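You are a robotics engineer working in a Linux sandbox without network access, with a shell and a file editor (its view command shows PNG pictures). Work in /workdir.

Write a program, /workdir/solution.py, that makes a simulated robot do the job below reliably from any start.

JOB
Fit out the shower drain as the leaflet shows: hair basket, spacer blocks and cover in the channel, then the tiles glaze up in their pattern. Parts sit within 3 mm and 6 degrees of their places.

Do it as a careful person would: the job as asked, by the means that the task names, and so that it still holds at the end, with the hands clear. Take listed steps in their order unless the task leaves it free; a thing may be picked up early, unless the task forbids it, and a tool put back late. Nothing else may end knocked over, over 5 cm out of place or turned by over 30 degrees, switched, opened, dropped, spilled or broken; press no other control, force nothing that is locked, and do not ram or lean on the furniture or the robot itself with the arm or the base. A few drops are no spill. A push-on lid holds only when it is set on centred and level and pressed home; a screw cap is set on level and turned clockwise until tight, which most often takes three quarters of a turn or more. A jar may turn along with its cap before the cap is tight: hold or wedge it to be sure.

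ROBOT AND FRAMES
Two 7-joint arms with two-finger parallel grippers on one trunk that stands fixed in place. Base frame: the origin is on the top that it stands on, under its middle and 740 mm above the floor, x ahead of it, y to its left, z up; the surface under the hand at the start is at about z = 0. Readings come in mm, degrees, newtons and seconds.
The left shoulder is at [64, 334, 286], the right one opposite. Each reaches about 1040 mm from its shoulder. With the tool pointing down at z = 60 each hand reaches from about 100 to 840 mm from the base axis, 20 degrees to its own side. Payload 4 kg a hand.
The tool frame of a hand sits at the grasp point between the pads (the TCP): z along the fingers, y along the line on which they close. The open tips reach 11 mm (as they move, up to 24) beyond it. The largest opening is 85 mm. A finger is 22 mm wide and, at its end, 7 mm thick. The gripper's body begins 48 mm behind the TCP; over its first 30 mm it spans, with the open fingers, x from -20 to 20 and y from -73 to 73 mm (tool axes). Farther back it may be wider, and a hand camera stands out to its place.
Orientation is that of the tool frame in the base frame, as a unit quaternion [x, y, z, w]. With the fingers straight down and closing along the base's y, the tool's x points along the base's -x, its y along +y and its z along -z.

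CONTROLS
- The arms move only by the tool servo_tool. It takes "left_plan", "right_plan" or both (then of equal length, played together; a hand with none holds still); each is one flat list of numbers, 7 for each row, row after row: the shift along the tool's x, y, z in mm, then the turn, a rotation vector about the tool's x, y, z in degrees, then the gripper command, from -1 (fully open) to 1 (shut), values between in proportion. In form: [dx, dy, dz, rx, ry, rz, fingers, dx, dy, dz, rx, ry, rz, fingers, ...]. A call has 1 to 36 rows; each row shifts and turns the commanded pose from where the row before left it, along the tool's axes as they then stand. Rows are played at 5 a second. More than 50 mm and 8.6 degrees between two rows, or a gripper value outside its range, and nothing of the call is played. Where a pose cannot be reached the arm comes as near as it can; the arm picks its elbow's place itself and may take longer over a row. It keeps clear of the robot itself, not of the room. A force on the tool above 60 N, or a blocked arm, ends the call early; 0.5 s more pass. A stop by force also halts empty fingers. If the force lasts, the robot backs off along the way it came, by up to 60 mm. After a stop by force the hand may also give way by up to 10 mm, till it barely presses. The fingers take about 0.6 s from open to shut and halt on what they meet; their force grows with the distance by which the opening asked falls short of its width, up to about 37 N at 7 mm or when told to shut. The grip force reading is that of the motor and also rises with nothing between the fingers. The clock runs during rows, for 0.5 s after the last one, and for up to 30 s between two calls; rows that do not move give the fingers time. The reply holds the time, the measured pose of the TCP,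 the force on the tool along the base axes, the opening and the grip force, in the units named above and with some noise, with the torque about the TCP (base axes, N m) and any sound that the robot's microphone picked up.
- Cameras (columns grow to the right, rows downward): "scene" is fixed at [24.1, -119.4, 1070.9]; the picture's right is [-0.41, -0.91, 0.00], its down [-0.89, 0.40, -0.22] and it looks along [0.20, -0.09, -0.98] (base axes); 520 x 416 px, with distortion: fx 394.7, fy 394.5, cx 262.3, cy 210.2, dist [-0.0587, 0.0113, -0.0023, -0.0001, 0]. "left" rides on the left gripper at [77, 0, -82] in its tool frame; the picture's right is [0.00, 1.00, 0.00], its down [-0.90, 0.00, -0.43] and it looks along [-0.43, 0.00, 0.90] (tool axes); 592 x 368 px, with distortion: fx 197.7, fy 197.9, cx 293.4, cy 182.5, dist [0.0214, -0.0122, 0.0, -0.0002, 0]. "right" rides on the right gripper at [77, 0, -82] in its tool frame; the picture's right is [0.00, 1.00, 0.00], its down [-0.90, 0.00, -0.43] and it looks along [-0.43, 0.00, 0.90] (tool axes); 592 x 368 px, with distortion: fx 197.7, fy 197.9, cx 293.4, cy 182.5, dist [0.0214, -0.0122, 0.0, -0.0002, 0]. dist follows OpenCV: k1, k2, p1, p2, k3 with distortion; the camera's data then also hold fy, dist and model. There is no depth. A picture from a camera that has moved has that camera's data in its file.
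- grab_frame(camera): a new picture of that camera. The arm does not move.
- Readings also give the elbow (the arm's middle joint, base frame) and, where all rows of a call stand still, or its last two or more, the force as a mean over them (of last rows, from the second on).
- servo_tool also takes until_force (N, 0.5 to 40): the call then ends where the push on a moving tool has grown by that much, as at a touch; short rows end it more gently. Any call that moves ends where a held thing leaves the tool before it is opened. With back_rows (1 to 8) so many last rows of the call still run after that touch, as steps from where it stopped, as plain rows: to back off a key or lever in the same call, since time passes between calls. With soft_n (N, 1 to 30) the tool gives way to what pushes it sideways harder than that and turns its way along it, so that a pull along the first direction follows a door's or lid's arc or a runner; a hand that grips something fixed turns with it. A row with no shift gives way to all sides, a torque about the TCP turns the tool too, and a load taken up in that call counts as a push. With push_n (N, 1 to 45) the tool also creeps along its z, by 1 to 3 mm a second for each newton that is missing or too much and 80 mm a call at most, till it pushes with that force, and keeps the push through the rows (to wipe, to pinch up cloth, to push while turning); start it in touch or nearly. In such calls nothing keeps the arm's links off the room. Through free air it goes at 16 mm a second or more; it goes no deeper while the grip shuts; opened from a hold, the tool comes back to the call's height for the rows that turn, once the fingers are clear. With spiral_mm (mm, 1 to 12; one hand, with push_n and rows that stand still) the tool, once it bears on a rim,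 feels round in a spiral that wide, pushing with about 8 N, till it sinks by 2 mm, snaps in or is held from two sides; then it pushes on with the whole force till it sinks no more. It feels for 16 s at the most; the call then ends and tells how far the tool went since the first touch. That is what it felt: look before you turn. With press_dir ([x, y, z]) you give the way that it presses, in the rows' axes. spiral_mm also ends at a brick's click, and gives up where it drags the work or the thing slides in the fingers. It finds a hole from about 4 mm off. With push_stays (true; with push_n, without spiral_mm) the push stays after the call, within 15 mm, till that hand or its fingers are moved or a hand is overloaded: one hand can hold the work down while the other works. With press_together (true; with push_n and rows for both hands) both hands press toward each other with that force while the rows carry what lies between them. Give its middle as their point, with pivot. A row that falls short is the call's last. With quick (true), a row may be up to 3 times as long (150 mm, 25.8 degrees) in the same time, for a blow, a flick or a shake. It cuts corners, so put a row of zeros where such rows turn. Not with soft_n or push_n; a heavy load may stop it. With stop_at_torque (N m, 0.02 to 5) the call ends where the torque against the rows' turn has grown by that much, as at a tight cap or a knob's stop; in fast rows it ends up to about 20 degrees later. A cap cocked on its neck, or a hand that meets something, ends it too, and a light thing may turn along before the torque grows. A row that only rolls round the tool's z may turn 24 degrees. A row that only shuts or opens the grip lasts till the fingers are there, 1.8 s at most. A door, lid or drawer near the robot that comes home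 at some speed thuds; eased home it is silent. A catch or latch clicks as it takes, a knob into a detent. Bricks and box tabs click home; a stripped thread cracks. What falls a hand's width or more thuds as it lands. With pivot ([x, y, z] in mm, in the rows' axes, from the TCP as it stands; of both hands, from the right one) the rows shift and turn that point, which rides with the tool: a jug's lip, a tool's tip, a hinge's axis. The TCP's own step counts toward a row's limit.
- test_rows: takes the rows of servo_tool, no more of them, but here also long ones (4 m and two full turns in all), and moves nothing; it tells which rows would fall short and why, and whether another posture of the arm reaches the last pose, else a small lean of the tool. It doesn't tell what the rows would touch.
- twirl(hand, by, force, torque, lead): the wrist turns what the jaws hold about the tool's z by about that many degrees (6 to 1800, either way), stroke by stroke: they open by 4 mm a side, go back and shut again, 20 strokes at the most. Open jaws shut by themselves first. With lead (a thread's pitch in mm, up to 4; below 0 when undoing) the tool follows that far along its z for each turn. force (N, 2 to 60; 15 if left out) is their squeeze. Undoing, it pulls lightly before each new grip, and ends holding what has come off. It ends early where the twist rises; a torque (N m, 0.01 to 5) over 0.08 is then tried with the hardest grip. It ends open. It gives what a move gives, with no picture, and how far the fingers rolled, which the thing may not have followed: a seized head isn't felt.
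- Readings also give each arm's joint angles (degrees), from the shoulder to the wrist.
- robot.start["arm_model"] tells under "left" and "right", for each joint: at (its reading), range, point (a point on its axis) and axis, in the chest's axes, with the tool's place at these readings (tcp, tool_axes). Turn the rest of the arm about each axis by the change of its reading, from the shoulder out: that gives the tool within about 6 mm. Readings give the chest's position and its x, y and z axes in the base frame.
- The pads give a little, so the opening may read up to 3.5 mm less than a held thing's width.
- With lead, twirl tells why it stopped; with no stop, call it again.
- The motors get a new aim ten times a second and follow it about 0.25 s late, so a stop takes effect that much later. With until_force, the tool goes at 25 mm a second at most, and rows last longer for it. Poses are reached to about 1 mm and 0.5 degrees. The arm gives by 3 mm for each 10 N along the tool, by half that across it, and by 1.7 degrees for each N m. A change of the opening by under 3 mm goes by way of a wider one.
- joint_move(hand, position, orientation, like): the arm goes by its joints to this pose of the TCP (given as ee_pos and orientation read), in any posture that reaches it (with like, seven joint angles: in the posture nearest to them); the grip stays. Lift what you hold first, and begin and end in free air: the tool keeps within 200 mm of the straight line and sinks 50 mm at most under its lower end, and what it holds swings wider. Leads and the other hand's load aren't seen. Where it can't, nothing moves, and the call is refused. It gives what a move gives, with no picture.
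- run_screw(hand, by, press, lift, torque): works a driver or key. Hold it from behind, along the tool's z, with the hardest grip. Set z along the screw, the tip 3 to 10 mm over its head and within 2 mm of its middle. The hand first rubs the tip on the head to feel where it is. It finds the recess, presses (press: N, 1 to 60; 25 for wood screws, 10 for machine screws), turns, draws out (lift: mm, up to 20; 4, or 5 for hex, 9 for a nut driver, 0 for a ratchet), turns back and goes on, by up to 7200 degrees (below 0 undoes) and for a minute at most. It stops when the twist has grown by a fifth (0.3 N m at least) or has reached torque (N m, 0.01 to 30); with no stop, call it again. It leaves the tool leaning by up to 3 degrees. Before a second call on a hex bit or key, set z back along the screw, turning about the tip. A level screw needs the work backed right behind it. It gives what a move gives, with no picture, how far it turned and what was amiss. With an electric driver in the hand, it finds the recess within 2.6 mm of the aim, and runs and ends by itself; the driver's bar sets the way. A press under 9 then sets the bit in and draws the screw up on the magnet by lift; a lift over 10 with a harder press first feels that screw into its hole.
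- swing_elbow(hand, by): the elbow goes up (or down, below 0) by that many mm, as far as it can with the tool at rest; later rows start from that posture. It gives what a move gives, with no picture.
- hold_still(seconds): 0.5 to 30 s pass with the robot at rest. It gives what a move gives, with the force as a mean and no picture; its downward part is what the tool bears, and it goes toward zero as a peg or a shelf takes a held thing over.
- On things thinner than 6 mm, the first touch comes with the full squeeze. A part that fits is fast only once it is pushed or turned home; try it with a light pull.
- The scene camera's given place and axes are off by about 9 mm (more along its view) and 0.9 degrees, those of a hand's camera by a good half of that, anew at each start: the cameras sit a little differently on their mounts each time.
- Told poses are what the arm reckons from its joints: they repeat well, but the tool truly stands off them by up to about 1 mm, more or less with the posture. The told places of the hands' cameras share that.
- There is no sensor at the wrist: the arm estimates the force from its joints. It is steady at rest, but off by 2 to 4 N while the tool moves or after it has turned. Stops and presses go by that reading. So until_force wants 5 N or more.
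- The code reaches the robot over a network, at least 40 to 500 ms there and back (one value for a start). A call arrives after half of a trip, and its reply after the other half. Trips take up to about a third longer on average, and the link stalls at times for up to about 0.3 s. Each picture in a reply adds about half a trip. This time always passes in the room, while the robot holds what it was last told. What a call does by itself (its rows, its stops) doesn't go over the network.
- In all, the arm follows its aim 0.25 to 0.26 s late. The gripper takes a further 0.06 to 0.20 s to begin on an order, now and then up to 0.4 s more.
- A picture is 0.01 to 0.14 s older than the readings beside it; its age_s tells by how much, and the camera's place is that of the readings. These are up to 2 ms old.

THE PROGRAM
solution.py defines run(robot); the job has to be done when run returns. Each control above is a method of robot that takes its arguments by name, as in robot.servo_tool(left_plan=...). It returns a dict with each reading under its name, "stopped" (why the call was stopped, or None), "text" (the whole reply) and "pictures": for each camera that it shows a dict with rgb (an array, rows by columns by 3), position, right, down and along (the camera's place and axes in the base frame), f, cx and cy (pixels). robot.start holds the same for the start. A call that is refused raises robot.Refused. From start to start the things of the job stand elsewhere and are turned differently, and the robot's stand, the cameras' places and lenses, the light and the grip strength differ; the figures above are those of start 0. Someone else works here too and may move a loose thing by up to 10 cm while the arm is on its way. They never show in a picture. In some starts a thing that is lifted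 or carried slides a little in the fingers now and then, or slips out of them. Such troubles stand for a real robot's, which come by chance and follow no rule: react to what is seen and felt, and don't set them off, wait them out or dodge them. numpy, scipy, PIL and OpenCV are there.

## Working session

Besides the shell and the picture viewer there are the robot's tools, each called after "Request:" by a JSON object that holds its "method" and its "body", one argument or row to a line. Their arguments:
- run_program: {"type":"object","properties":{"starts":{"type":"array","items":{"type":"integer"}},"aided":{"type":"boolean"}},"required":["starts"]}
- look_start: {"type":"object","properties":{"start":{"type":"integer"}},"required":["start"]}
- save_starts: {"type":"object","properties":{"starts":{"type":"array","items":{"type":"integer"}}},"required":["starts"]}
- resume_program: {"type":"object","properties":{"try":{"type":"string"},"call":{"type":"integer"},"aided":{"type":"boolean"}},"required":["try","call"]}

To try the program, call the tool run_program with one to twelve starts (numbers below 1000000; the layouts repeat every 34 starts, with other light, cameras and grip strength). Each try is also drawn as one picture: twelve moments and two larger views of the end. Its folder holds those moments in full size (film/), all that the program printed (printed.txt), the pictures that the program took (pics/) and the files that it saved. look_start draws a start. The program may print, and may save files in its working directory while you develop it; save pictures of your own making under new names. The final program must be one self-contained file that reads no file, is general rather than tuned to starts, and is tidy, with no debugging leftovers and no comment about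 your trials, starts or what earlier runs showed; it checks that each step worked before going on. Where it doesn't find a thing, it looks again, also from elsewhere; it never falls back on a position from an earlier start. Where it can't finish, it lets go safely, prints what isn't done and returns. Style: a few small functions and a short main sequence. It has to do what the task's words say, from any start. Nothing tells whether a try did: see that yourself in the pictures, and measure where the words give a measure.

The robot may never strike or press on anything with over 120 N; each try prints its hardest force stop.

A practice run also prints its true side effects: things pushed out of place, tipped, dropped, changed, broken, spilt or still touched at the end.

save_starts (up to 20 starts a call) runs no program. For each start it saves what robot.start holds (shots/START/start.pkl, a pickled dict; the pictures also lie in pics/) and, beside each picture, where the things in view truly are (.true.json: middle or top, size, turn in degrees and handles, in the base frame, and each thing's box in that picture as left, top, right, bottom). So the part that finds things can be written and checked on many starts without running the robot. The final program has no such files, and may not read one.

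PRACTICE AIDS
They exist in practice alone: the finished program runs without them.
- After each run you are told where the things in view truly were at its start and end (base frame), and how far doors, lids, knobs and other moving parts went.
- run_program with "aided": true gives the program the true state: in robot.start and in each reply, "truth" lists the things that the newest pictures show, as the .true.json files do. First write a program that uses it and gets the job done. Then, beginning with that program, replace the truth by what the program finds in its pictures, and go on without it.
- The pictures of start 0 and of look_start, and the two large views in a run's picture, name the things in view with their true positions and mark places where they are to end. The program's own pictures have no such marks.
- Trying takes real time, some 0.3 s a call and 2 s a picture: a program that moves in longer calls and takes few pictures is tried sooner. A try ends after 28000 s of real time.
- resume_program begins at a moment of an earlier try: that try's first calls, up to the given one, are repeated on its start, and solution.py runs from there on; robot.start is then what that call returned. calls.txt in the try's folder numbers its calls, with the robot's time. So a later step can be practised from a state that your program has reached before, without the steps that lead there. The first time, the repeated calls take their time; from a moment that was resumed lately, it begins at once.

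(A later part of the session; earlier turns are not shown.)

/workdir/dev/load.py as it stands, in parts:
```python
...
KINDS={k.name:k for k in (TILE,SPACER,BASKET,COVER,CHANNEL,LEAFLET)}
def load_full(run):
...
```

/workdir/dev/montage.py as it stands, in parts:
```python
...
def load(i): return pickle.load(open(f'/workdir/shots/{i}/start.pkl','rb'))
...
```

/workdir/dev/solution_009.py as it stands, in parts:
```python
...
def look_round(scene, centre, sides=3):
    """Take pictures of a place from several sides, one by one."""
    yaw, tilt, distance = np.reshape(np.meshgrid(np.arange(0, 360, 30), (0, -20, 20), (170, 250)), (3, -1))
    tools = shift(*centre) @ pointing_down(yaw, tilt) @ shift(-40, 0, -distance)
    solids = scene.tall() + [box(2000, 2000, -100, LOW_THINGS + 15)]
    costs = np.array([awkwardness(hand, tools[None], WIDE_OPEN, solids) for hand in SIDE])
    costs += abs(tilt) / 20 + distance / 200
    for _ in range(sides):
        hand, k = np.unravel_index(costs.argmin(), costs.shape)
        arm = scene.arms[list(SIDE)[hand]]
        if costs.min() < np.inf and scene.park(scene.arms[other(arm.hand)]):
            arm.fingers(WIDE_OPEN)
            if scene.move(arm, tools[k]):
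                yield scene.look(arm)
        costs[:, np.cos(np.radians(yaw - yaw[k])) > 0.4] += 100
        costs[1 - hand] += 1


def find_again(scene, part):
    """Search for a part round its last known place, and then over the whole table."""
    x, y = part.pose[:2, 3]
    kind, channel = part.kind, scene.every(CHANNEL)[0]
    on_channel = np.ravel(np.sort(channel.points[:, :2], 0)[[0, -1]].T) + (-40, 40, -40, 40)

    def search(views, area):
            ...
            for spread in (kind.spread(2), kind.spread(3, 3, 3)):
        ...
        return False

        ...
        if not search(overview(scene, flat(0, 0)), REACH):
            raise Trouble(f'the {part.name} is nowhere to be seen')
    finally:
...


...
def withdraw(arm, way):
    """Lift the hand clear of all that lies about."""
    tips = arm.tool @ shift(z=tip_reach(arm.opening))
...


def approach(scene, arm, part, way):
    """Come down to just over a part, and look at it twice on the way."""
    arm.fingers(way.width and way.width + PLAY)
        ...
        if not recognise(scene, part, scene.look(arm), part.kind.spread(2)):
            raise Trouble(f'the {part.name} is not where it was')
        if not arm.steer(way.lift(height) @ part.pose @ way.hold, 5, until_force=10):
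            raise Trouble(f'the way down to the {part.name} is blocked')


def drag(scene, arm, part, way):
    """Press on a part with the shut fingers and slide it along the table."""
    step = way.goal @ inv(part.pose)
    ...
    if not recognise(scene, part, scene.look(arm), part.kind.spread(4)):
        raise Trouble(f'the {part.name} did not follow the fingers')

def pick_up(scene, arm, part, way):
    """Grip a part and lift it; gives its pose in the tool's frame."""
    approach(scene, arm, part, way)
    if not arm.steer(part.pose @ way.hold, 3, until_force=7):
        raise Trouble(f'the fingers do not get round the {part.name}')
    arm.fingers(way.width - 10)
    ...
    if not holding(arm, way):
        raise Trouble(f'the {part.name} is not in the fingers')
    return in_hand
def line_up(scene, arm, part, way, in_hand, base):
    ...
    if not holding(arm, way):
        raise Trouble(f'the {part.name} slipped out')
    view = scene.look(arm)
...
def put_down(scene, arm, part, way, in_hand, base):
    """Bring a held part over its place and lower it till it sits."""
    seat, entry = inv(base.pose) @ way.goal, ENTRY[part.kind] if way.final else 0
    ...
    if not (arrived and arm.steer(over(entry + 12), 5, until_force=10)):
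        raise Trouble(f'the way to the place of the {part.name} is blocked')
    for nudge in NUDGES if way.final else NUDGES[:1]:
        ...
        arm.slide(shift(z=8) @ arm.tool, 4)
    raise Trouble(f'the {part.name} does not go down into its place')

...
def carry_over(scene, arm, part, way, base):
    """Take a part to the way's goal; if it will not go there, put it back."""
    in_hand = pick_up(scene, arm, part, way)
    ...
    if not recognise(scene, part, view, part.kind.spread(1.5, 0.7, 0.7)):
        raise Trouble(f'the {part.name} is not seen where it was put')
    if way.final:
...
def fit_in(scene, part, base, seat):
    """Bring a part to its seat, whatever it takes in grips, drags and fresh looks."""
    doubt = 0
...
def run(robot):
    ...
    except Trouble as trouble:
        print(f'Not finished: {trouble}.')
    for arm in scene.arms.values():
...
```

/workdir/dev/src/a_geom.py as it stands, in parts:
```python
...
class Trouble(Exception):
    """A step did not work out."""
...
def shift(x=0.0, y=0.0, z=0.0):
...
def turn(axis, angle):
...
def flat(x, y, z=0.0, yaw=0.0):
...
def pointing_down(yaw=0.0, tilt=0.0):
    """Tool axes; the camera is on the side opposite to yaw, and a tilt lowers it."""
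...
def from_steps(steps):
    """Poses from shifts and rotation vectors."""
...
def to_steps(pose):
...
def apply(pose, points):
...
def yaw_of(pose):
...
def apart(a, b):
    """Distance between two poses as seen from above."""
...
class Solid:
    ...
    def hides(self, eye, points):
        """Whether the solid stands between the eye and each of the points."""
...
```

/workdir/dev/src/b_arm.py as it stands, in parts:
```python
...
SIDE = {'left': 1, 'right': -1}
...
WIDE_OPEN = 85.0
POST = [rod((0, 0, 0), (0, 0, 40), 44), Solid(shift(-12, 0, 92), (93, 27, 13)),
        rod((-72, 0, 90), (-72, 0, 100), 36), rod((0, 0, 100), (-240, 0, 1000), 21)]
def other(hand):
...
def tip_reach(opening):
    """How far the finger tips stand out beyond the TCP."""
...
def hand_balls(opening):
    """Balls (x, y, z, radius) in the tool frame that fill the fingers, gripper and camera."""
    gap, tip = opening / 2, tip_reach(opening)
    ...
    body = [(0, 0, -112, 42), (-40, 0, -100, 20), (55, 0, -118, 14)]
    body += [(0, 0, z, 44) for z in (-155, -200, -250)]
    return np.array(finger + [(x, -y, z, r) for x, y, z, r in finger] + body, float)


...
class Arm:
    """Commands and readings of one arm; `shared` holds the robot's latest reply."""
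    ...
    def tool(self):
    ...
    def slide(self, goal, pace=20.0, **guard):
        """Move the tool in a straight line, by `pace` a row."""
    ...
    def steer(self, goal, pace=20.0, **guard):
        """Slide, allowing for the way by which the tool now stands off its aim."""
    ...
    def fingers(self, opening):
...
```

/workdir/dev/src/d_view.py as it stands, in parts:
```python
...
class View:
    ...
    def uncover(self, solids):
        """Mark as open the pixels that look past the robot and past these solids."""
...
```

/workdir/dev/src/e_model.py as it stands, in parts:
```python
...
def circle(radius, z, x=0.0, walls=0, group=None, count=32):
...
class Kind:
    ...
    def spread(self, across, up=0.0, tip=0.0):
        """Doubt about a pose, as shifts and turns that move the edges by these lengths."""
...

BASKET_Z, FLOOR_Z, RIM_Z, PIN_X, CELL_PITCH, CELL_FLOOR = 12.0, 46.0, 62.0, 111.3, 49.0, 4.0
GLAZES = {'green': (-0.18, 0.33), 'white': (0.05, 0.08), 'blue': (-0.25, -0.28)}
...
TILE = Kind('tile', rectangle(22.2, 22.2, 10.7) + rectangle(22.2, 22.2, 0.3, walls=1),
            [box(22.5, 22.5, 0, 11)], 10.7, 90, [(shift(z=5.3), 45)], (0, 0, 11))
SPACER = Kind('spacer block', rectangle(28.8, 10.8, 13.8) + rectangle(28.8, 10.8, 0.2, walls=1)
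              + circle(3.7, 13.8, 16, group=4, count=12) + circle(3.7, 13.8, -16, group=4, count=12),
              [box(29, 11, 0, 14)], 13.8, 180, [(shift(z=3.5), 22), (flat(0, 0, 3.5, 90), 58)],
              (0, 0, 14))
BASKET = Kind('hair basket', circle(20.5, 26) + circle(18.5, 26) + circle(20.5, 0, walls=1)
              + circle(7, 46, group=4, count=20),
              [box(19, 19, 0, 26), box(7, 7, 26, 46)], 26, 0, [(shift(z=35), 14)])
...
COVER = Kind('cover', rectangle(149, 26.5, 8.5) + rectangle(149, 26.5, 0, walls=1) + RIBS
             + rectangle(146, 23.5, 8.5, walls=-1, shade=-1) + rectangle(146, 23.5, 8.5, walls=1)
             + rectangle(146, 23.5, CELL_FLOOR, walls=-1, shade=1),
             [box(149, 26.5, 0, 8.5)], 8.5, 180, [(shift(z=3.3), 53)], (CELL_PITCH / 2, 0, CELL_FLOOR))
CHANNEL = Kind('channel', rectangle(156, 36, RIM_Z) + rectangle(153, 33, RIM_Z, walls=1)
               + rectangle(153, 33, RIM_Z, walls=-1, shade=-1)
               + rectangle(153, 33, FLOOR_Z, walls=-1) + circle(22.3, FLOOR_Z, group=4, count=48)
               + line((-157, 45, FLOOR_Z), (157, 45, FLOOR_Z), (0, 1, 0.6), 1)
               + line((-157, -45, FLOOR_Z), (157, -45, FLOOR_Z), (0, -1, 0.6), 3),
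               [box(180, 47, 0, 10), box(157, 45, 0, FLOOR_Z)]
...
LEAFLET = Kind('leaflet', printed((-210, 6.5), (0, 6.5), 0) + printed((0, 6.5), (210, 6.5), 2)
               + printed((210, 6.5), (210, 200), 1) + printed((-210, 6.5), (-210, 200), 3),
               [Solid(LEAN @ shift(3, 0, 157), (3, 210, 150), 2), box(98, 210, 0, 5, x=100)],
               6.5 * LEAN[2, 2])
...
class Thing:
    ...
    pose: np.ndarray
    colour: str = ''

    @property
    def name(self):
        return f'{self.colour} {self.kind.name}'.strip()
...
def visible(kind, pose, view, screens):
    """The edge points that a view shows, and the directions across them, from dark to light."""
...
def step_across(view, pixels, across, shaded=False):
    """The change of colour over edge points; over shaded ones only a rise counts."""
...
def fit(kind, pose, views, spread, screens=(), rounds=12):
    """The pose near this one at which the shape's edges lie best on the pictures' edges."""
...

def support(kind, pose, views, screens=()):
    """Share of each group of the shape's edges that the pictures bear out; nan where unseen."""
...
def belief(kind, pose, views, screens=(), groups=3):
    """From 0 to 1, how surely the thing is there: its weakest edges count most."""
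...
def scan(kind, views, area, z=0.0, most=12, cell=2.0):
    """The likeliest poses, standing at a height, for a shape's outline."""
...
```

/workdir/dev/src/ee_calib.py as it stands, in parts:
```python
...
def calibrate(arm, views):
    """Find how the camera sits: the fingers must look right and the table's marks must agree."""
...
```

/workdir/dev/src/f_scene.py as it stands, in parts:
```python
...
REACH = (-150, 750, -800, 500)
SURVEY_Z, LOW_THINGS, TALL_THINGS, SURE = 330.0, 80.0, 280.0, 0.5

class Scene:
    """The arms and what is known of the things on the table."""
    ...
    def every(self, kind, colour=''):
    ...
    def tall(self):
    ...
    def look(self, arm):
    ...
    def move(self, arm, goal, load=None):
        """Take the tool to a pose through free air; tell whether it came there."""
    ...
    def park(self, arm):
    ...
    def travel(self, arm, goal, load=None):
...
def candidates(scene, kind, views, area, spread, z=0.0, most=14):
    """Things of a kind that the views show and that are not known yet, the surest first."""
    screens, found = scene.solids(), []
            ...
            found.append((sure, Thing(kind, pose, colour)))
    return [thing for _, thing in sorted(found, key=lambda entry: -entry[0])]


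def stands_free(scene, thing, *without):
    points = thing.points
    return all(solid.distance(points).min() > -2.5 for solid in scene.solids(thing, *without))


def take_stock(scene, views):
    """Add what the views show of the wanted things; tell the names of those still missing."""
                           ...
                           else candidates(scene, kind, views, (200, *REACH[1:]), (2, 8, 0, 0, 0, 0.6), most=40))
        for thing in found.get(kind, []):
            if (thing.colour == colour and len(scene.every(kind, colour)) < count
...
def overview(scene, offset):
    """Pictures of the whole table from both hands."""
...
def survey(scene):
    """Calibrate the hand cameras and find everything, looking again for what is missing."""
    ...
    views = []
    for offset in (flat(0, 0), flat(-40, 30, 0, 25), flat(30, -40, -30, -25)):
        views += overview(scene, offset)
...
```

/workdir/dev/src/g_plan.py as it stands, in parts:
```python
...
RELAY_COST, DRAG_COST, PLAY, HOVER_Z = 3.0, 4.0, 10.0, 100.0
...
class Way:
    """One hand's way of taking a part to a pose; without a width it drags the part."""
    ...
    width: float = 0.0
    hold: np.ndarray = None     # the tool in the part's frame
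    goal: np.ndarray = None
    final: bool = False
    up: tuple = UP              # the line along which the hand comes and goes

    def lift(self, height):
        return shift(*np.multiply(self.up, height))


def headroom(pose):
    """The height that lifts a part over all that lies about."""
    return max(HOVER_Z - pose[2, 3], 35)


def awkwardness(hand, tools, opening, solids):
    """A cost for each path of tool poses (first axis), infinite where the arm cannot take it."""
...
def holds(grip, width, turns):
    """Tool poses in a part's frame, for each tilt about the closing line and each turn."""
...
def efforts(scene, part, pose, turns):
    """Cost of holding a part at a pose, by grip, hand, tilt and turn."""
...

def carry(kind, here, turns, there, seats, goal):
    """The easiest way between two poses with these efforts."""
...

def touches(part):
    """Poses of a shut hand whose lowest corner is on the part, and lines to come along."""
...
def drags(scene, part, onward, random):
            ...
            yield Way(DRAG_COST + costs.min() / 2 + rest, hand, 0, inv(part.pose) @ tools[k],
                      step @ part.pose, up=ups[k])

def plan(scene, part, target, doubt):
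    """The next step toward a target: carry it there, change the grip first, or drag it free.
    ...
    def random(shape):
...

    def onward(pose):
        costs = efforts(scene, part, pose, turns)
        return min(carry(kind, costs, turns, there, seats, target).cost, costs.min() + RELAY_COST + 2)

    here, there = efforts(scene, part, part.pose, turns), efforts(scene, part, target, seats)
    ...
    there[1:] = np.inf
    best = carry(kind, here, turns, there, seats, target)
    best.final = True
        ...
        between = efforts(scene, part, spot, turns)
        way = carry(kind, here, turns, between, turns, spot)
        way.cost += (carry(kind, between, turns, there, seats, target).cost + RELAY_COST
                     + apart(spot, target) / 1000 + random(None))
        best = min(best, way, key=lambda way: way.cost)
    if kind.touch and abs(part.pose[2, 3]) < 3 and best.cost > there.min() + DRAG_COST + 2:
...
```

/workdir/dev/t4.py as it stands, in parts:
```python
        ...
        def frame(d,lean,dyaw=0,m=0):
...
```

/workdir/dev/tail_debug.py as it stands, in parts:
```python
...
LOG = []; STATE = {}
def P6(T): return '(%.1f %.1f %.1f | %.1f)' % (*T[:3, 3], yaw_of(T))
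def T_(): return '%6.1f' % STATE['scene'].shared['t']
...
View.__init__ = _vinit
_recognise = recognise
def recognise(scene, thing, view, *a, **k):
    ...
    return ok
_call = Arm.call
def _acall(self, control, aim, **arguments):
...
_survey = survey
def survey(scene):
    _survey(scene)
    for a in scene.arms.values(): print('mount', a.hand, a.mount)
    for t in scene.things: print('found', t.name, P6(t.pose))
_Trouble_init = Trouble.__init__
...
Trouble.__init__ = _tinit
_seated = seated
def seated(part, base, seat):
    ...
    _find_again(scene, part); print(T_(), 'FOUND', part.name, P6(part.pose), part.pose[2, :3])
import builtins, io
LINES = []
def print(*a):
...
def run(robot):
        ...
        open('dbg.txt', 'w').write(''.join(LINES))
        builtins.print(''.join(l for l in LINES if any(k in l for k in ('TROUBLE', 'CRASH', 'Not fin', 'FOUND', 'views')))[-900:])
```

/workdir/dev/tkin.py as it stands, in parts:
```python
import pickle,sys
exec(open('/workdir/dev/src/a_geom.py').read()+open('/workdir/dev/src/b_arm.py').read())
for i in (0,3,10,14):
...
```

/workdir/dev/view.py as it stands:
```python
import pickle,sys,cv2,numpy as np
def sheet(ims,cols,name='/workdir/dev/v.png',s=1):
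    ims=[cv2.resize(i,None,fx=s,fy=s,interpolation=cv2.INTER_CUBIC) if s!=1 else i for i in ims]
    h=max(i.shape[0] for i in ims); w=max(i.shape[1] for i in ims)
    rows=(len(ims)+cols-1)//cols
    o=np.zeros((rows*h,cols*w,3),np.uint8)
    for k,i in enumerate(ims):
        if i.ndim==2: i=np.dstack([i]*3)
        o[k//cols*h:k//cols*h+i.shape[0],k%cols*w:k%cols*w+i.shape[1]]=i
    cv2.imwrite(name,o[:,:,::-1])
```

```bash
cd /workdir && python3 - <<'E'
p='dev/src/e_model.py'; s=open(p).read()
s=s.replace("circle(20.5, 26) + circle(18.5, 26) + circle(20.5, 0, walls=1)","circle(20.5, 26) + circle(18, 26) + circle(20, 0, walls=1)").replace("circle(7, 46, group=4","circle(7, 45.2, group=4")
open(p,'w').write(s)
E
awk '$1>=695 && $1<=716' runs/009_start8/dbg.txt | cut -c1-120; cat > dev/t25.py <<'E'
exec(open('/workdir/dev/load.py').read())
import re
for run in sys.argv[1:]:
  arms,V=load_full(run); m=pickle.load(open(f'/workdir/runs/{run}/mount.pkl','rb'))
  for h in SIDE: arms[h].mount=m[h]
  L=open(f'/workdir/runs/{run}/dbg.txt').read().split('\n')
  for k in range(11,min(85,len(V)-2)):
    v=V[k]
    if not v.entry['fits']: continue
    n,before,after,ok,a,others=v.entry['fits'][0]; K=KINDS[n]; w=V[k+1]
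    if not(ok and abs(before[2,3])<2 and w.entry['fits'] and w.entry['fits'][0][1][2,3]>80): continue
    i=[j for j,l in enumerate(L) if ' v%d '%k in l][0]; pos=np.array(re.findall(r'\[([^\]]*)\]',L[i+3])[0].split(),float)
    v.uncover([]); p=fit(K,flat(*after[:2,3],0,yaw_of(after)),[v],K.spread(1.5)); grip=v.tool.copy(); grip[:3,3]=pos
    y=yaw_of(v.tool)+180; yy=y if K is BASKET else yaw_of(p)+90*round((y-yaw_of(p))/90) if K is TILE else yaw_of(p)
    p=flat(*p[:2,3],0,yy); ih=inv(grip)@p; ih[1,3]=0; c=np.round(abs(ih[1,:3])); slack=np.r_[1-c,c]
    for u in (V[k+1],V[k+2]):
        u.uncover([]); e=u.tool@ih; q=fit(K,e,[u],K.spread(1.5,1.5,1.5)*slack); r=fit(K,e,[u],K.spread(1)*slack)
        print(run[-2:],k,n[:6].ljust(6),'x only %5.2f'%to_steps(inv(e)@r)[:2].sum(),'free',to_steps(inv(e)@q)[slack>0],support(K,e,[u]),'%.2f %.2f'%(belief(K,e,[u],(),1),belief(K,q,[u],(),1)))
E
python3 dev/t25.py 009_start8 009_start19 009_start32
```

```text
 695.2     r ok  [ 253.5 -102.3   50.6] miss [-0.35 -0.52  0.92] op 54.7 F [-0.7  0.5  0.1]  G
 695.2  v81 blue tile True (252.9 -102.1 0.0 | -49.2) d [ 0.05 -0.67  0.    0.    0.    0.6 ] [0.81 0.92 0.86 0.71  nan]
 696.6     r ok  [ 253.3 -102.4   35.5] miss [ 0.03 -0.79  0.42] op 54.7 F [ 0.  -0.8 -0.2]  G
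 697.8     r ok  [ 253.2 -102.5   26.5] miss [ 0.3  -1.16 -0.06] op 54.7 F [-0.7  0.2  0.5]  G
 699.2     r ok  [ 253.3 -102.3   27.8] miss [ 0.4  -0.96  1.24] op 44.8 F [ 0.7 -1.   0.2]  
 701.2     r ok  [ 253.7 -102.8  129.5] miss [ 0.4  -0.5   1.78] op 44.8 F [-1.   0.  -1.4]  
 706.6  v82 blue tile True (290.0 -504.2 99.9 | 180.0) d [ 0.97  0.7  -0.54  1.42 -0.2  -0.35] [ nan 0.75 0.7  0.79  nan
 706.6  v82 cover True (291.6 -379.7 62.2 | -89.6) d [-1.25  1.09  0.31 -0.    0.    0.02] [0.88 0.9   nan 0.83  nan]
 708.2     r ok  [ 293.2 -501.7  111.5] miss [ 0.12  0.42 -0.02] op 44.8 F [-2.4  0.1 -0.8]  G
 708.2  v83 blue tile True (293.0 -501.7 82.9 | -179.8) d [-0.09 -0.02 -0.21  0.08 -0.18 -0.27] [ nan 0.67 0.6  0.89  na
 708.2  v83 cover True (291.5 -379.3 62.2 | -89.6) d [-0.36 -0.15 -0.04  0.    0.    0.03] [0.88 0.82  nan 0.8   nan]
 709.9     r ok  [ 293.1 -502.3  104.2] miss [ 0.7  -0.01 -0.27] op 44.8 F [-0.1 -1.1 -1.4]  
 710.9     r ok  [ 291.9 -501.5  101.5] miss [ 0.08  0.36 -0.22] op 44.8 F [-1.2 -0.8 -0.8]  
 712.9     r ok  [ 292.6 -502.7   93.2] miss [ 0.16 -0.47  0.53] op 44.8 F [1.3 0.1 0.6]  G
 713.7     r ok  [ 292.7 -502.7   93.1] miss [ 0.1  0.  -0.1] op 44.8 F [1.3 0.1 1. ]  
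 715.1     r ok  [ 292.7 -502.7   93.1] miss [ 0.1  0.  -0.1] op 52.8 F [0.8 0.4 0.9]  
t8 33 hair b x only -0.45 free [-1.53  1.6   1.69] [0.7  0.77 0.88  nan 0.5 ] 0.57 0.66
t8 33 hair b x only -0.42 free [-1.11  0.64  1.02] [0.6  0.86 0.88  nan 0.5 ] 0.57 0.53
t8 38 spacer x only  0.03 free [-0.02 -0.05 -0.18] [0.58 0.8   nan 0.7  0.93] 0.64 0.61
t8 38 spacer x only  0.10 free [-0.14 -0.17  0.19] [0.62 0.8   nan 0.8  0.93] 0.67 0.67
t8 44 spacer x only  0.15 free [ 0.24 -0.01 -0.27] [0.54 0.82  nan 0.82 0.92] 0.62 0.62
t8 44 spacer x only  0.25 free [0.43 0.28 0.01] [0.58 0.82  nan 0.82 0.92] 0.65 0.67
t8 49 cover  x only -0.14 free [ 0.96  1.47 -1.15] [ nan 0.31  nan 0.38  nan] 0.32 0.29
t8 49 cover  x only -0.15 free [ 0.96  1.47 -1.21] [ nan 0.42  nan 0.37  nan] 0.38 0.31
t8 55 tile   x only  0.57 free [ 0.42  0.42 -0.62] [0.52 0.4  0.78 0.73  nan] 0.47 0.57
t8 55 tile   x only  0.42 free [ 0.78 -0.81  0.16] [0.72 0.5  0.78 0.73  nan] 0.56 0.72
t8 61 tile   x only  0.03 free [ 0.38 -0.92 -0.03] [0.92 0.82 0.82 0.8   nan] 0.81 0.78
t8 61 tile   x only  0.02 free [ 0.13 -0.48  0.41] [0.92 0.82 0.88 0.8   nan] 0.82 0.78
t8 66 tile   x only  0.33 free [ 0.24  0.12 -0.82] [0.88 0.5  0.42 0.73  nan] 0.49 0.48
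t8 66 tile   x only  0.37 free [ 0.65 -0.42 -0.95] [0.92 0.6  0.92 0.82  nan] 0.67 0.67
t8 71 tile   x only  0.16 free [ 0.25 -0.03 -0.39] [0.83  nan 0.86 0.8   nan] 0.81 0.84
t8 71 tile   x only  0.16 free [ 0.31 -0.09 -0.35] [0.92  nan 0.88 0.8   nan] 0.82 0.92
t8 76 tile   x only -0.15 free [ 0.05  0.03 -1.13] [0.88  nan 0.88 0.8   nan] 0.82 0.81
t8 76 tile   x only -0.19 free [-0.17  0.28 -0.83] [0.92  nan 0.88 0.8   nan] 0.82 0.82
t8 81 tile   x only  0.12 free [ 0.35 -0.31 -0.02] [0.8  0.7  0.66 0.67  nan] 0.68 0.62
t8 81 tile   x only  0.07 free [ 0.44 -0.44 -0.37] [0.92 0.6  0.46 0.67  nan] 0.53 0.52
19 12 hair b x only  0.20 free [-0.24  0.57  0.08] [0.45 0.68 0.72 0.55 0.62] 0.50 0.51
19 12 hair b x only  0.17 free [-0.44  0.7   0.1 ] [0.45 0.79 0.76 0.64 0.56] 0.52 0.52
19 20 spacer x only -0.67 free [-0.94 -0.22 -0.25] [ nan 0.64  nan 0.81 0.93] 0.69 0.66
19 20 spacer x only -0.57 free [-0.83 -0.1  -1.17] [ nan 0.81  nan 0.81 0.93] 0.82 0.81
19 25 spacer x only  0.37 free [-0.19  0.89 -0.07] [ nan 0.73 0.88 0.82 0.88] 0.76 0.76
19 25 spacer x only  0.35 free [-0.2   0.9  -0.02] [ nan 0.82 0.88 0.82 0.92] 0.83 0.83
19 35 spacer x only -0.08 free [ 0.01  0.06 -0.1 ] [0.54 0.82  nan 0.82 0.92] 0.62 0.62
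19 35 spacer x only  0.01 free [ 0.28  0.32 -0.26] [0.58 0.82  nan 0.82 0.92] 0.65 0.65
19 40 cover  x only -0.01 free [-0.52 -0.6   0.44] [ nan 0.55  nan 0.4   nan] 0.43 0.41
19 40 cover  x only -0.07 free [-0.94 -1.12  0.73] [ nan 0.6   nan 0.34  nan] 0.38 0.36
19 45 tile   x only -0.15 free [ 0.34  1.78 -3.89] [0.48 0.55 0.8  0.58  nan] 0.52 0.57
19 45 tile   x only  0.03 free [-0.02  0.23 -0.29] [0.92 0.73 0.88 0.75  nan] 0.76 0.75
19 54 tile   x only  0.55 free [-0.02  0.48  0.43] [0.46 0.64 0.42  nan  nan] 0.45 0.40
19 54 tile   x only  0.58 free [ 0.76 -0.16 -0.08] [0.75 0.45 0.68  nan  nan] 0.51 0.57
19 59 tile   x only  0.79 free [ 0.88 -0.02 -0.42] [0.89 0.73 0.66 0.73  nan] 0.69 0.72
19 59 tile   x only  0.81 free [0.61 0.19 0.08] [0.93 0.82 0.82 0.82  nan] 0.83 0.72
19 64 tile   x only -0.00 free [ 0.71 -0.92 -0.74] [0.84 0.58 0.9  0.8   nan] 0.65 0.68
19 64 tile   x only -0.00 free [ 0.32 -0.43 -0.29] [0.84 0.75 0.9  0.8   nan] 0.77 0.78
19 69 tile   x only -0.04 free [ 0.96 -0.76  0.62] [0.81 0.64 0.68 0.6   nan] 0.63 0.66
19 69 tile   x only -0.01 free [-1.23  1.57  2.19] [0.89 0.55 0.74 0.6   nan] 0.59 0.60
19 81 tile   x only  0.03 free [ 0.75  0.31 -3.34] [0.75 0.73 0.7   nan  nan] 0.71 0.61
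19 81 tile   x only -0.27 free [-0.42 -0.06 -0.56] [0.86 0.64 0.68  nan  nan] 0.67 0.57
32 12 hair b x only  0.61 free [ 1.26 -0.77 -0.1 ] [0.54 0.64 0.64 0.64 0.62] 0.56 0.55
32 12 hair b x only  0.66 free [ 1.08 -0.38 -0.14] [0.38 0.71 0.64 0.55 0.62] 0.45 0.48
32 17 spacer x only -0.08 free [-0.05  0.23  0.37] [0.85 0.82  nan 0.73 0.92] 0.76 0.76
32 17 spacer x only  0.00 free [0.21 0.43 0.07] [0.69 0.73  nan 0.82 0.92] 0.72 0.73
32 22 spacer x only  0.10 free [ 0.34 -0.18 -0.44] [ nan 0.83 0.85 0.83 0.92] 0.84 0.84
32 22 spacer x only  0.00 free [ 0.16 -0.01 -0.49] [ nan 0.83 0.81 0.83 0.92] 0.82 0.84
32 27 spacer x only -0.22 free [-0.48 -0.22  0.38] [0.58 0.82  nan 0.82 0.92] 0.65 0.61
32 27 spacer x only -0.20 free [-0.44 -0.15  0.61] [0.62 0.82  nan 0.82 0.92] 0.67 0.67
32 32 cover  x only -0.11 free [-0.07  0.06 -0.26] [ nan 0.66  nan 0.54  nan] 0.56 0.56
32 32 cover  x only -0.11 free [ 0.14  0.25 -0.32] [ nan 0.66  nan 0.45  nan] 0.48 0.47
32 43 tile   x only -0.57 free [ 0.25 -1.67 -0.5 ] [0.8  0.6  0.72 0.64  nan] 0.63 0.60
32 43 tile   x only -0.57 free [-0.45 -0.48  0.97] [0.92 0.8  0.86 0.73  nan] 0.76 0.76
```

```bash
cd /workdir
python3 - <<'E'
p='dev/src/e_model.py'; s=open(p).read()
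s=s.replace("""    colour: str = ''

""","""    colour: str = ''
    gauged: dict = field(default_factory=dict)      # its pose as each hand measured it

""")
s=s.replace('''def support(kind''','''def match(kind, pose, views, screens):
    """Mean strength of the pictures' edges under the shape's edges."""
    strengths = [0.0]
    for view in views:
        edges, across = visible(kind, pose, view, screens)
        if len(edges):
            pixels = view.pixels(apply(pose, edges[:, :3]))
            strengths += list(np.sqrt(step_across(view, pixels, 0.6 * ZOOM * across, edges[:, 10])))
    return np.mean(strengths)


def locate(kind, pose, views, spread, screens):
    """The better one of a narrow and a wide fit."""
    poses = [fit(kind, pose, views, widen * spread, screens) for widen in (1, 2.5)]
    return max(poses, key=lambda pose: match(kind, pose, views, screens))


def support(kind''')
open(p,'w').write(s)

p='dev/src/f_scene.py'; s=open(p).read()
s=s.replace('''def stands_free(scene, thing, *without):
    points = thing.points
    return all(solid.distance(points).min() > -2.5 for solid in scene.solids(thing, *without))
''','''def stands_free(scene, thing):
    """Whether the upper half of a thing is clear of all that is known."""
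    points = thing.points[np.tile(LATTICE[:, 2] >= 0, len(thing.solids))]
    return all(solid.distance(points).min() > -2.5 for solid in scene.solids(thing))
''')
open(p,'w').write(s)

p='dev/src/b_arm.py'; s=open(p).read()
s=s.replace('''    body += [(0, 0, z, 44) for z in (-155, -200, -250)]
    return np.array(finger + [(x, -y, z, r) for x, y, z, r in finger] + body, float)''','''    body += [(0, 0, z, 44) for z in (-155, -200, -250)]
    sight = [(60, 0, -60, 10), (42, 0, -36, 10)]
    return np.array(finger + [(x, -y, z, r) for x, y, z, r in finger] + body + sight, float)''')
s=s.replace("that fill the fingers, gripper and camera.","that fill the hand and its line of sight.")
open(p,'w').write(s)

p='dev/src/g_plan.py'; s=open(p).read()
s=s.replace('''    hold: np.ndarray = None     # the tool in the part's frame
    goal: np.ndarray = None
''','''    hold: np.ndarray = None     # the tool in the part's frame
    start: np.ndarray = None
    goal: np.ndarray = None
''')
s=s.replace('''        return shift(*np.multiply(self.up, height))
''','''        return shift(*np.multiply(self.up, height))

    @property
    def slack(self):
        """Ones for the shifts and the turn that the fingers leave free, in the part's axes."""
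        closing = np.round(abs(self.hold[:3, 1]))
        return np.r_[1 - closing, closing]
''')
a=s.index("def carry("); b=s.index("def touches(")
s=s[:a]+'''def carry(kind, start, here, turns, goal, there, seats):
    """The easiest way between two poses with these efforts."""
    costs = here.min(-1) + there.min(-1)
    grip, hand, tilt = choice = np.unravel_index(costs.argmin(), costs.shape)
    place, width = kind.grips[grip]
    return Way(costs.min(), list(SIDE)[hand], width, holds(place, width, [0])[tilt, 0],
               start @ turn('z', turns[here[choice].argmin()]),
               goal @ turn('z', seats[there[choice].argmin()]))


'''+s[b:]
s=s.replace("step @ part.pose, up=ups[k])","part.pose, step @ part.pose, up=ups[k])")
s=s.replace("""        return min(carry(kind, costs, turns, there, seats, target).cost, costs.min() + RELAY_COST + 2)
""","""        return min(finish(pose, costs).cost, costs.min() + RELAY_COST + 2)
""")
s=s.replace("""    def onward(pose):""","""    def finish(pose, costs):
        return carry(kind, pose, costs, turns, target, there, seats)

    def onward(pose):""")
s=s.replace("best = carry(kind, here, turns, there, seats, target)","best = finish(part.pose, here)")
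s=s.replace("""        way = carry(kind, here, turns, between, turns, spot)
        way.cost += (carry(kind, between, turns, there, seats, target).cost + RELAY_COST
                     + apart(spot, target) / 1000 + random(None))
""","""        way = carry(kind, part.pose, here, turns, spot, between, turns)
        way.cost += (finish(spot, between).cost + RELAY_COST + apart(spot, target) / 1000
                     + random(None))
""")
open(p,'w').write(s)
E
cat > dev/src/h_act.py <<'E'


# ---------------------------------------------------------------- looking closely

@dataclass
class Step:
    """A part, the thing that it goes on, and its pose on that."""
    part: Thing
    base: Thing
    seat: np.ndarray

    @property
    def target(self):
        return self.base.pose @ self.seat

    @property
    def done(self):
        error, kind = inv(self.target) @ self.part.pose, self.part.kind
        period = kind.symmetry or 1
        twist = abs((yaw_of(error) + period / 2) % period - period / 2)
        return (np.linalg.norm(error[:2, 3]) < (1.5 if kind is COVER else 2.4) and twist < 4
                and abs(error[2, 3]) < 2 and error[2, 2] > np.cos(np.radians(5)))


def recognise(scene, thing, views, spread):
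    """Correct a thing's pose by pictures; tell whether they bear it out."""
    screens = scene.solids(thing)
    pose = locate(thing.kind, thing.pose, views, spread, screens)
    seen = belief(thing.kind, pose, views, screens, groups=1) > LIKELY
    if seen:
        thing.pose = pose
    return seen


def look_round(scene, centre, sides, distances, hands=tuple(SIDE)):
    """Take pictures of a place from several sides, one by one."""
    yaw, tilt, distance = np.reshape(np.meshgrid(np.arange(0, 360, 30), (0, -20, 20), distances),
                                     (3, -1))
    tools = shift(*centre) @ pointing_down(yaw, tilt) @ shift(-30, 0, -distance)
    solids = scene.tall() + [box(2000, 2000, -100, LOW_THINGS + 10)]
    costs = np.array([awkwardness(hand, tools[None], WIDE_OPEN, solids) for hand in hands])
    costs += abs(tilt) / 20 + distance / 200
    for _ in range(sides):
        hand, k = np.unravel_index(costs.argmin(), costs.shape)
        arm = scene.arms[hands[hand]]
        if costs.min() < np.inf and scene.park(scene.arms[other(arm.hand)]):
            arm.fingers(WIDE_OPEN)
            if scene.move(arm, tools[k]):
                yield scene.look(arm)
        costs[:, np.cos(np.radians(yaw - yaw[k])) > 0.4] += 100
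        costs[hand] -= 1


def gauge(scene, base, hands=tuple(SIDE)):
    """Measure what parts go on with each hand, for the two hands' reckonings differ a little."""
    views = []
    for hand in sorted(hands, key=lambda hand: apart(scene.arms[hand].tool, base.pose)):
        views = list(look_round(scene, (*base.pose[:2, 3], RIM_Z), 3, (80, 130), [hand]))
        if recognise(scene, base, views, base.kind.spread(1.5)):
            base.gauged[hand] = base.pose
    return views


def search(scene, step, views, area):
    """The likeliest pose of a part: in its seat, astray on the channel or on the table."""
    kind, screens = step.part.kind, scene.solids()
    pose = fit(kind, step.target, views, kind.spread(1.5), screens)
    if belief(kind, pose, views, screens, groups=1 if kind is BASKET else 3) > SURE + 0.1:
        return pose
    corners = scene.every(CHANNEL)[0].points[:, :2]
    on_channel = np.c_[corners.min(0) - 40, corners.max(0) + 40].ravel()
    found = candidates(scene, kind, views, area, kind.spread(2))
    for place, z in [(area, 0)] + [(on_channel, z) for z in (FLOOR_Z, 55, 65, 75)]:
        found += [(sure - 0.05, thing) for sure, thing
                  in candidates(scene, kind, views, place, kind.spread(3, 4, 3), z, most=6)]
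    found = [(sure, thing.pose) for sure, thing in found
             if thing.colour == step.part.colour and stands_free(scene, thing)]
    return max(found, key=lambda entry: entry[0], default=(0, None))[1]


def find_again(scene, step):
    """Look for a part round its last known place, round its seat, and over the whole table."""
    part, views = step.part, []
    x, y = part.pose[:2, 3]
    searches = [(lambda: look_round(scene, (x, y, 0), 3, (170, 250)),
                 (x - 250, x + 250, y - 250, y + 250)),
                (lambda: look_round(scene, step.target[:3, 3], 2, (110, 190)), REACH)]
    searches += [(lambda offset=offset: overview(scene, offset), REACH) for offset in OFFSETS[:2]]
    scene.things.remove(part)
    try:
        for pictures, area in searches:
            views += pictures()
            pose = search(scene, step, views, area)
            if pose is not None:
                part.pose = pose
                return
    finally:
        scene.things.append(part)
    raise Trouble(f'the {part.name} is nowhere to be seen')


# ---------------------------------------------------------------- handling the parts

NUDGES = [(0, 0), (1.4, 0), (-1.4, 0), (0, 1.3), (0, -1.3)]
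ENTRY = {BASKET: 34, SPACER: 10, COVER: 2, TILE: 4.5}


def holding(arm, way):
    return way.width - 5 < arm.opening < way.width + 4


def withdraw(arm, way):
    """Lift the hand clear of all that lies about."""
    tips = arm.tool @ shift(z=tip_reach(arm.opening))
    arm.slide(way.lift(max(HOVER_Z + 6 - tips[2, 3], 1)) @ arm.tool, 15)


def approach(scene, arm, part, way):
    """Come down to just over a part, and look at it twice on the way."""
    part.pose = way.start
    arm.fingers(way.width and way.width + PLAY)
    scene.travel(arm, way.lift(headroom(part.pose)) @ part.pose @ way.hold)
    for height in (22, 9):
        view = scene.look(arm)
        hidden = any(solid.hides(view.camera[:3, 3], part.points).mean() > 0.3 for solid in POST)
        if not (hidden or recognise(scene, part, [view], part.kind.spread(1.5))):
            raise Trouble(f'the {part.name} is not where it was')
        if not arm.steer(way.lift(height) @ part.pose @ way.hold, 5, until_force=10):
            raise Trouble(f'the way down to the {part.name} is blocked')


def drag(scene, arm, part, way):
    """Press on a part with the shut fingers and slide it along the table."""
    stroke = way.goal @ inv(way.start)
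    approach(scene, arm, part, way)
    arm.steer(way.lift(-3) @ part.pose @ way.hold, 2, until_force=5)
    arm.slide(stroke @ arm.tool, 4, push_n=7, press_dir=(-arm.tool[2, :3]).tolist())
    part.pose = stroke @ part.pose
    withdraw(arm, way)
    if not recognise(scene, part, [scene.look(arm)], part.kind.spread(4)):
        raise Trouble(f'the {part.name} did not follow the fingers')


def pick_up(scene, arm, part, way):
    """Grip a part and lift it; gives its pose in the tool's frame."""
    approach(scene, arm, part, way)
    if not arm.steer(part.pose @ way.hold, 3, until_force=7):
        raise Trouble(f'the fingers do not get round the {part.name}')
    arm.fingers(way.width - 10)
    offset = from_steps(way.slack * to_steps(way.hold @ inv(arm.tool) @ part.pose))
    if holding(arm, way):
        withdraw(arm, way)
    else:
        arm.fingers(way.width + PLAY)
    if not holding(arm, way):
        raise Trouble(f'the {part.name} is not in the fingers')
    return inv(way.hold) @ offset


def check_grip(scene, arm, part, way, gripped):
    """See whether a held part has slid; gives its pose in the tool's frame, and the picture."""
    part.pose = arm.tool @ gripped
    if not holding(arm, way):
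        raise Trouble(f'the {part.name} slipped out')
    view, kind = scene.look(arm), part.kind
    pose = locate(kind, part.pose, [view], kind.spread(1.5, 1.5, 1.5) * way.slack, [])
    slid = to_steps(inv(part.pose) @ pose)
    if np.linalg.norm(slid[:3]) < 2 and np.linalg.norm(slid[3:]) < 4:
        pose = fit(kind, part.pose, [view], kind.spread(0.7) * way.slack)
    part.pose = pose
    return inv(arm.tool) @ pose, view


def put_down(scene, arm, step, way, gripped):
    """Bring a held part over its place and lower it till it sits."""
    part, base = step.part, step.base
    seat, entry = inv(base.pose) @ way.goal, ENTRY[part.kind] if way.final else 0
    base.pose = base.gauged.get(arm.hand, base.pose)

    def over(height, nudge=(0, 0)):
        return shift(z=height) @ base.pose @ seat @ shift(*nudge) @ inv(in_hand)

    in_hand, part.pose = gripped, arm.tool @ gripped
    arrived = scene.move(arm, over(headroom(way.goal)), part)
    in_hand, view = check_grip(scene, arm, part, way, gripped)
    if way.final and part.kind is not COVER:
        base.pose = fit(base.kind, base.pose, [view], base.kind.spread(0.5), scene.solids(base))
    if not (arrived and arm.steer(over(entry + 12), 5, until_force=10)):
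        raise Trouble(f'the way to the place of the {part.name} is blocked')
    for nudge in NUDGES if way.final else NUDGES[:1]:
        in_hand, _ = check_grip(scene, arm, part, way, gripped)
        for height in (6, 3.5, 1.5):
            arm.steer(over(entry + height, nudge), 2)
        arm.steer(over(-2, nudge), 1.3, until_force=5)
        part.pose = arm.tool @ in_hand
        if holding(arm, way) and arm.tool[2, 3] - over(0)[2, 3] < (1.5 if way.final else 5):
            part.pose = flat(*part.pose[:2, 3], way.goal[2, 3], yaw_of(part.pose))
            return
        arm.slide(shift(z=10) @ arm.tool, 4)
    raise Trouble(f'the {part.name} does not go down into its place')


def let_go(arm, way):
    """Ease off, open the fingers a little and rise."""
    arm.slide(arm.tool)
    arm.fingers(way.width + 8)
    arm.slide(shift(z=25) @ arm.tool, 6)


def put_back(scene, arm, part, way, gripped, origin):
    """Set a held part down where it was taken from."""
    withdraw(arm, way)
    part.pose = arm.tool @ gripped
    scene.move(arm, shift(z=headroom(origin)) @ origin @ inv(gripped), part)
    drop = (arm.tool @ gripped)[2, 3] - origin[2, 3]
    arm.slide(shift(z=-drop - 2) @ arm.tool, 4, until_force=6)
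    part.pose = arm.tool @ gripped
    let_go(arm, way)


def carry_over(scene, arm, step, way):
    """Take a part to the way's goal; if it will not go there, put it back."""
    part = step.part
    gripped = pick_up(scene, arm, part, way)
    origin = part.pose
    try:
        put_down(scene, arm, step, way, gripped)
    except Trouble:
        if holding(arm, way):
            put_back(scene, arm, part, way, gripped, origin)
        raise
    let_go(arm, way)
    if not recognise(scene, part, [scene.look(arm)], part.kind.spread(0.7)):
        raise Trouble(f'the {part.name} is not seen where it was put')


# ---------------------------------------------------------------- the job

def leaflet_steps(scene):
    """The steps in the leaflet's order."""
    channel, cover = scene.every(CHANNEL)[0], scene.every(COVER)[0]
    steps = [Step(scene.every(BASKET)[0], channel, shift(z=BASKET_Z))]
    steps += [Step(spacer, channel, flat(side * PIN_X, 0, FLOOR_Z, 90))
              for spacer, side in zip(scene.every(SPACER), (1, -1))]
    steps += [Step(cover, channel, shift(z=COVER_Z))]
    steps += [Step(tile, cover, shift(side * (rank + 0.5) * CELL_PITCH, 0, CELL_FLOOR))
              for rank, colour in enumerate(GLAZES)
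              for tile, side in zip(scene.every(TILE, colour), (1, -1))]
    return steps


def fit_in(scene, step):
    """Bring a part to its seat, whatever it takes in grips, drags and fresh looks."""
    doubt = 0
    if not step.base.gauged:
        gauge(scene, step.base)
    for _ in range(10):
        if step.done:
            return
        way = plan(scene, step.part, step.target, doubt)
        arm = scene.arms[way.hand]
        try:
            if way.width:
                carry_over(scene, arm, step, way)
            else:
                drag(scene, arm, step.part, way)
            withdraw(arm, way)
        except Trouble:
            doubt += 1
            withdraw(arm, way)
            find_again(scene, step)
    if not step.done:
        raise Trouble(f'the {step.part.name} does not sit in its place')


def inspect(scene, steps):
    """Look over the tiled cover and set right what is amiss."""
    tiling = [step for step in steps if step.part.kind is TILE]
    views = gauge(scene, tiling[0].base, ['right'])
    for step in tiling:
        if not recognise(scene, step.part, views, TILE.spread(1)):
            find_again(scene, step)
    for step in tiling:
        fit_in(scene, step)


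def run(robot):
    scene = Scene(robot)
    try:
        survey(scene)
        steps = leaflet_steps(scene)
        for step in steps:
            fit_in(scene, step)
        inspect(scene, steps)
    except Trouble as trouble:
        print(f'Not finished: {trouble}.')
    for arm in scene.arms.values():
        scene.park(arm)
E
python3 - <<'E'
p='/workdir/dev/src/f_scene.py'; s=open(p).read()
s=s.replace("SURVEY_Z, LOW_THINGS, TALL_THINGS, SURE = 330.0, 80.0, 280.0, 0.5","OFFSETS = [flat(0, 0), flat(-40, 30, 0, 25), flat(30, -40, -30, -25)]\nSURVEY_Z, LOW_THINGS, TALL_THINGS = 330.0, 80.0, 280.0\nSURE, LIKELY = 0.5, 0.35")
s=s.replace("for offset in (flat(0, 0), flat(-40, 30, 0, 25), flat(30, -40, -30, -25)):","for offset in OFFSETS:")
s=s.replace("    return [thing for _, thing in sorted(found, key=lambda entry: -entry[0])]","    return sorted(found, key=lambda entry: -entry[0])")
s=s.replace("Things of a kind that the views show and that are not known yet, the surest first.","Things of a kind that the views show, each with its belief, the surest first.")
s=s.replace("for thing in found.get(kind, []):","for _, thing in found.get(kind, []):")
open(p,'w').write(s)
p='/workdir/dev/src/e_model.py'; s=open(p).read()
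s=s.replace("BASKET_Z, FLOOR_Z, RIM_Z, PIN_X, CELL_PITCH, CELL_FLOOR = 12.0, 46.0, 62.0, 111.3, 49.0, 4.0","BASKET_Z, FLOOR_Z, COVER_Z, RIM_Z = 12.0, 46.0, 60.0, 62.0\nPIN_X, CELL_PITCH, CELL_FLOOR = 111.3, 49.0, 4.0")
open(p,'w').write(s)
p='/workdir/dev/tail_debug.py'; s=open(p).read()
a=s.index("_recognise = recognise"); b=s.index("_call = Arm.call")
s=s[:a]+'''def note(scene, thing, view, before, ok):
    LOG[view.number]['fits'].append((thing.kind.name, before, thing.pose.copy(), ok, None, [(t.kind.name, t.pose.copy()) for t in scene.things if t is not thing]))
_recognise = recognise
def recognise(scene, thing, views, *a, **k):
    before = thing.pose.copy(); ok = _recognise(scene, thing, views, *a, **k)
    s = support(thing.kind, thing.pose, views, scene.solids(thing))
    print(T_(), ' v' + ','.join(str(v.number) for v in views), views and views[0].arm.hand[0], thing.name, ok, P6(thing.pose), 'd', to_steps(inv(before) @ thing.pose)[[0, 1, 5]], s)
    for v in views: note(scene, thing, v, before, ok)
    return ok
_check_grip = check_grip
def check_grip(scene, arm, part, way, gripped):
    in_hand, view = _check_grip(scene, arm, part, way, gripped); d = to_steps(inv(gripped) @ in_hand)
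    print(T_(), ' v%d' % view.number, 'held', part.name, P6(part.pose), 'SLID' if abs(d[2]) > .01 else '', d[way.slack > 0], 'b %.2f' % belief(part.kind, part.pose, [view], (), 1))
    note(scene, part, view, arm.tool @ gripped, True)
    return in_hand, view
_put_down = put_down
def put_down(scene, arm, step, way, gripped):
    try: _put_down(scene, arm, step, way, gripped)
    finally:
        g = step.base.gauged.get(arm.hand, step.base.pose)
        print(T_(), 'DOWN', step.part.name, 'foot %.1f' % ((arm.tool @ gripped)[2, 3] - way.goal[2, 3]), 'base moved', to_steps(inv(g) @ step.base.pose)[[0, 1, 5]])
'''+s[b:]
a=s.index("_seated = seated"); b=s.index("import builtins")
s=s[:a]+'''_done = Step.done.fget
def done(self):
    ok = _done(self); e = inv(self.target) @ self.part.pose
    if np.linalg.norm(e[:3, 3]) < 20: print(T_(), 'SEAT', self.part.name, ok, e[:3, 3], 'yaw %.1f tip %.1f' % ((yaw_of(e) + 45) % 90 - 45, np.degrees(np.arccos(min(1, e[2, 2])))))
    return ok
Step.done = property(done)
_find_again = find_again
def find_again(scene, step):
    _find_again(scene, step); part = step.part; print(T_(), 'FOUND', part.name, P6(part.pose), part.pose[2, :3])
'''+s[b:]
s=s.replace("for a in scene.arms.values(): print('mount', a.hand, a.mount)\n    ","")
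s=s.replace("_survey(scene)\n","_survey(scene); print(T_(), 'surveyed', len(LOG))\n")
s=s.replace("('TROUBLE', 'CRASH', 'Not fin', 'FOUND', 'views')))[-900:]","('TROUBLE', 'CRASH', 'Not fin', 'SLID', 'views')))[:700]")
open(p,'w').write(s)
E
cat > dev/t26.py <<'E'
exec(open('/workdir/dev/load.py').read())
for run in sys.argv[1:]:
    arms,V=load_full(run); V=V[:11]
    for h in SIDE: calibrate(arms[h],[v for v in V if v.arm.hand==h])
    sc=Scene.__new__(Scene); sc.things=[]
    for v in V: v.uncover([])
    t=time.time(); c=candidates(sc,LEAFLET,V,(200,*REACH[1:]),(2,8,0,0,0,.6),most=40)
    print(run,[('%.2f'%s,th.pose[:2,3]) for s,th in c])
    for p in (flat(494,237),): print(support(LEAFLET,p,V),[ (q[:2,3]) for q in scan(LEAFLET,V,(200,*REACH[1:]),0,40) if abs(q[1,3]-237)<40 and abs(q[0,3]-494)<15])
    print(take_stock(sc,V),'%.0fs'%(time.time()-t))
    print(' '.join('%s %.2f'%(th.name[:8],belief(th.kind,th.pose,V,sc.solids(th))) for th in sc.things))
E
python3 dev/t26.py 009_start8 009_start19 009_start17 009_start32 008_start6
```

```text
009_start8 [('0.85', array([ 480.09, -340.94])), ('0.85', array([ 480.11, -340.91])), ('0.85', array([ 480.1 , -340.95]))]
[0.87 0.97 0.97 0.61  nan] [array([494., 240.])]
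['leaflet'] 57s
leaflet 0.00 channel 0.69 cover 0.60 hair bas 0.67 spacer b 0.72 spacer b 0.70 green ti 0.76 green ti 0.73 white ti 0.84 white ti 0.78 blue til 0.80 blue til 0.74
009_start19 [('0.86', array([ 491.58, -317.39]))]
[0.87 0.96 0.96 0.77  nan] [array([492., 250.])]
['leaflet'] 60s
leaflet 0.00 channel 0.71 cover 0.61 hair bas 0.67 spacer b 0.73 spacer b 0.72 green ti 0.75 green ti 0.73 white ti 0.84 white ti 0.79 blue til 0.77 blue til 0.77
009_start17 [('0.82', array([ 493.99, -293.2 ])), ('0.75', array([493.53, 235.86])), ('0.52', array([ 493.84, -150.75]))]
[0.93 0.97 0.93 0.63  nan] [array([494., 242.])]
[] 57s
leaflet 0.00 leaflet 0.00 channel 0.71 cover 0.57 hair bas 0.73 spacer b 0.79 spacer b 0.77 green ti 0.81 green ti 0.74 white ti 0.87 white ti 0.83 blue til 0.86 blue til 0.86
009_start32 [('0.81', array([493.55, 235.83])), ('0.78', array([ 478.54, -300.92])), ('0.78', array([ 478.53, -300.9 ]))]
[0.88 0.98 0.97 0.73  nan] [array([494., 242.])]
[] 61s
leaflet 0.00 leaflet 0.00 channel 0.73 cover 0.65 hair bas 0.79 spacer b 0.78 spacer b 0.76 green ti 0.80 green ti 0.69 white ti 0.84 white ti 0.75 blue til 0.80 blue til 0.78
008_start6 [('0.84', array([442.96, 336.62])), ('0.60', array([ 434.98, -153.51])), ('0.60', array([ 435.  , -153.42]))]
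[0.02 0.18 0.08 0.11  nan] []
[] 58s
leaflet 0.00 leaflet 0.00 channel 0.71 cover 0.58 hair bas 0.84 spacer b 0.73 spacer b 0.69 green ti 0.79 green ti 0.69 white ti 0.89 white ti 0.86 blue til 0.85 blue til 0.83
```

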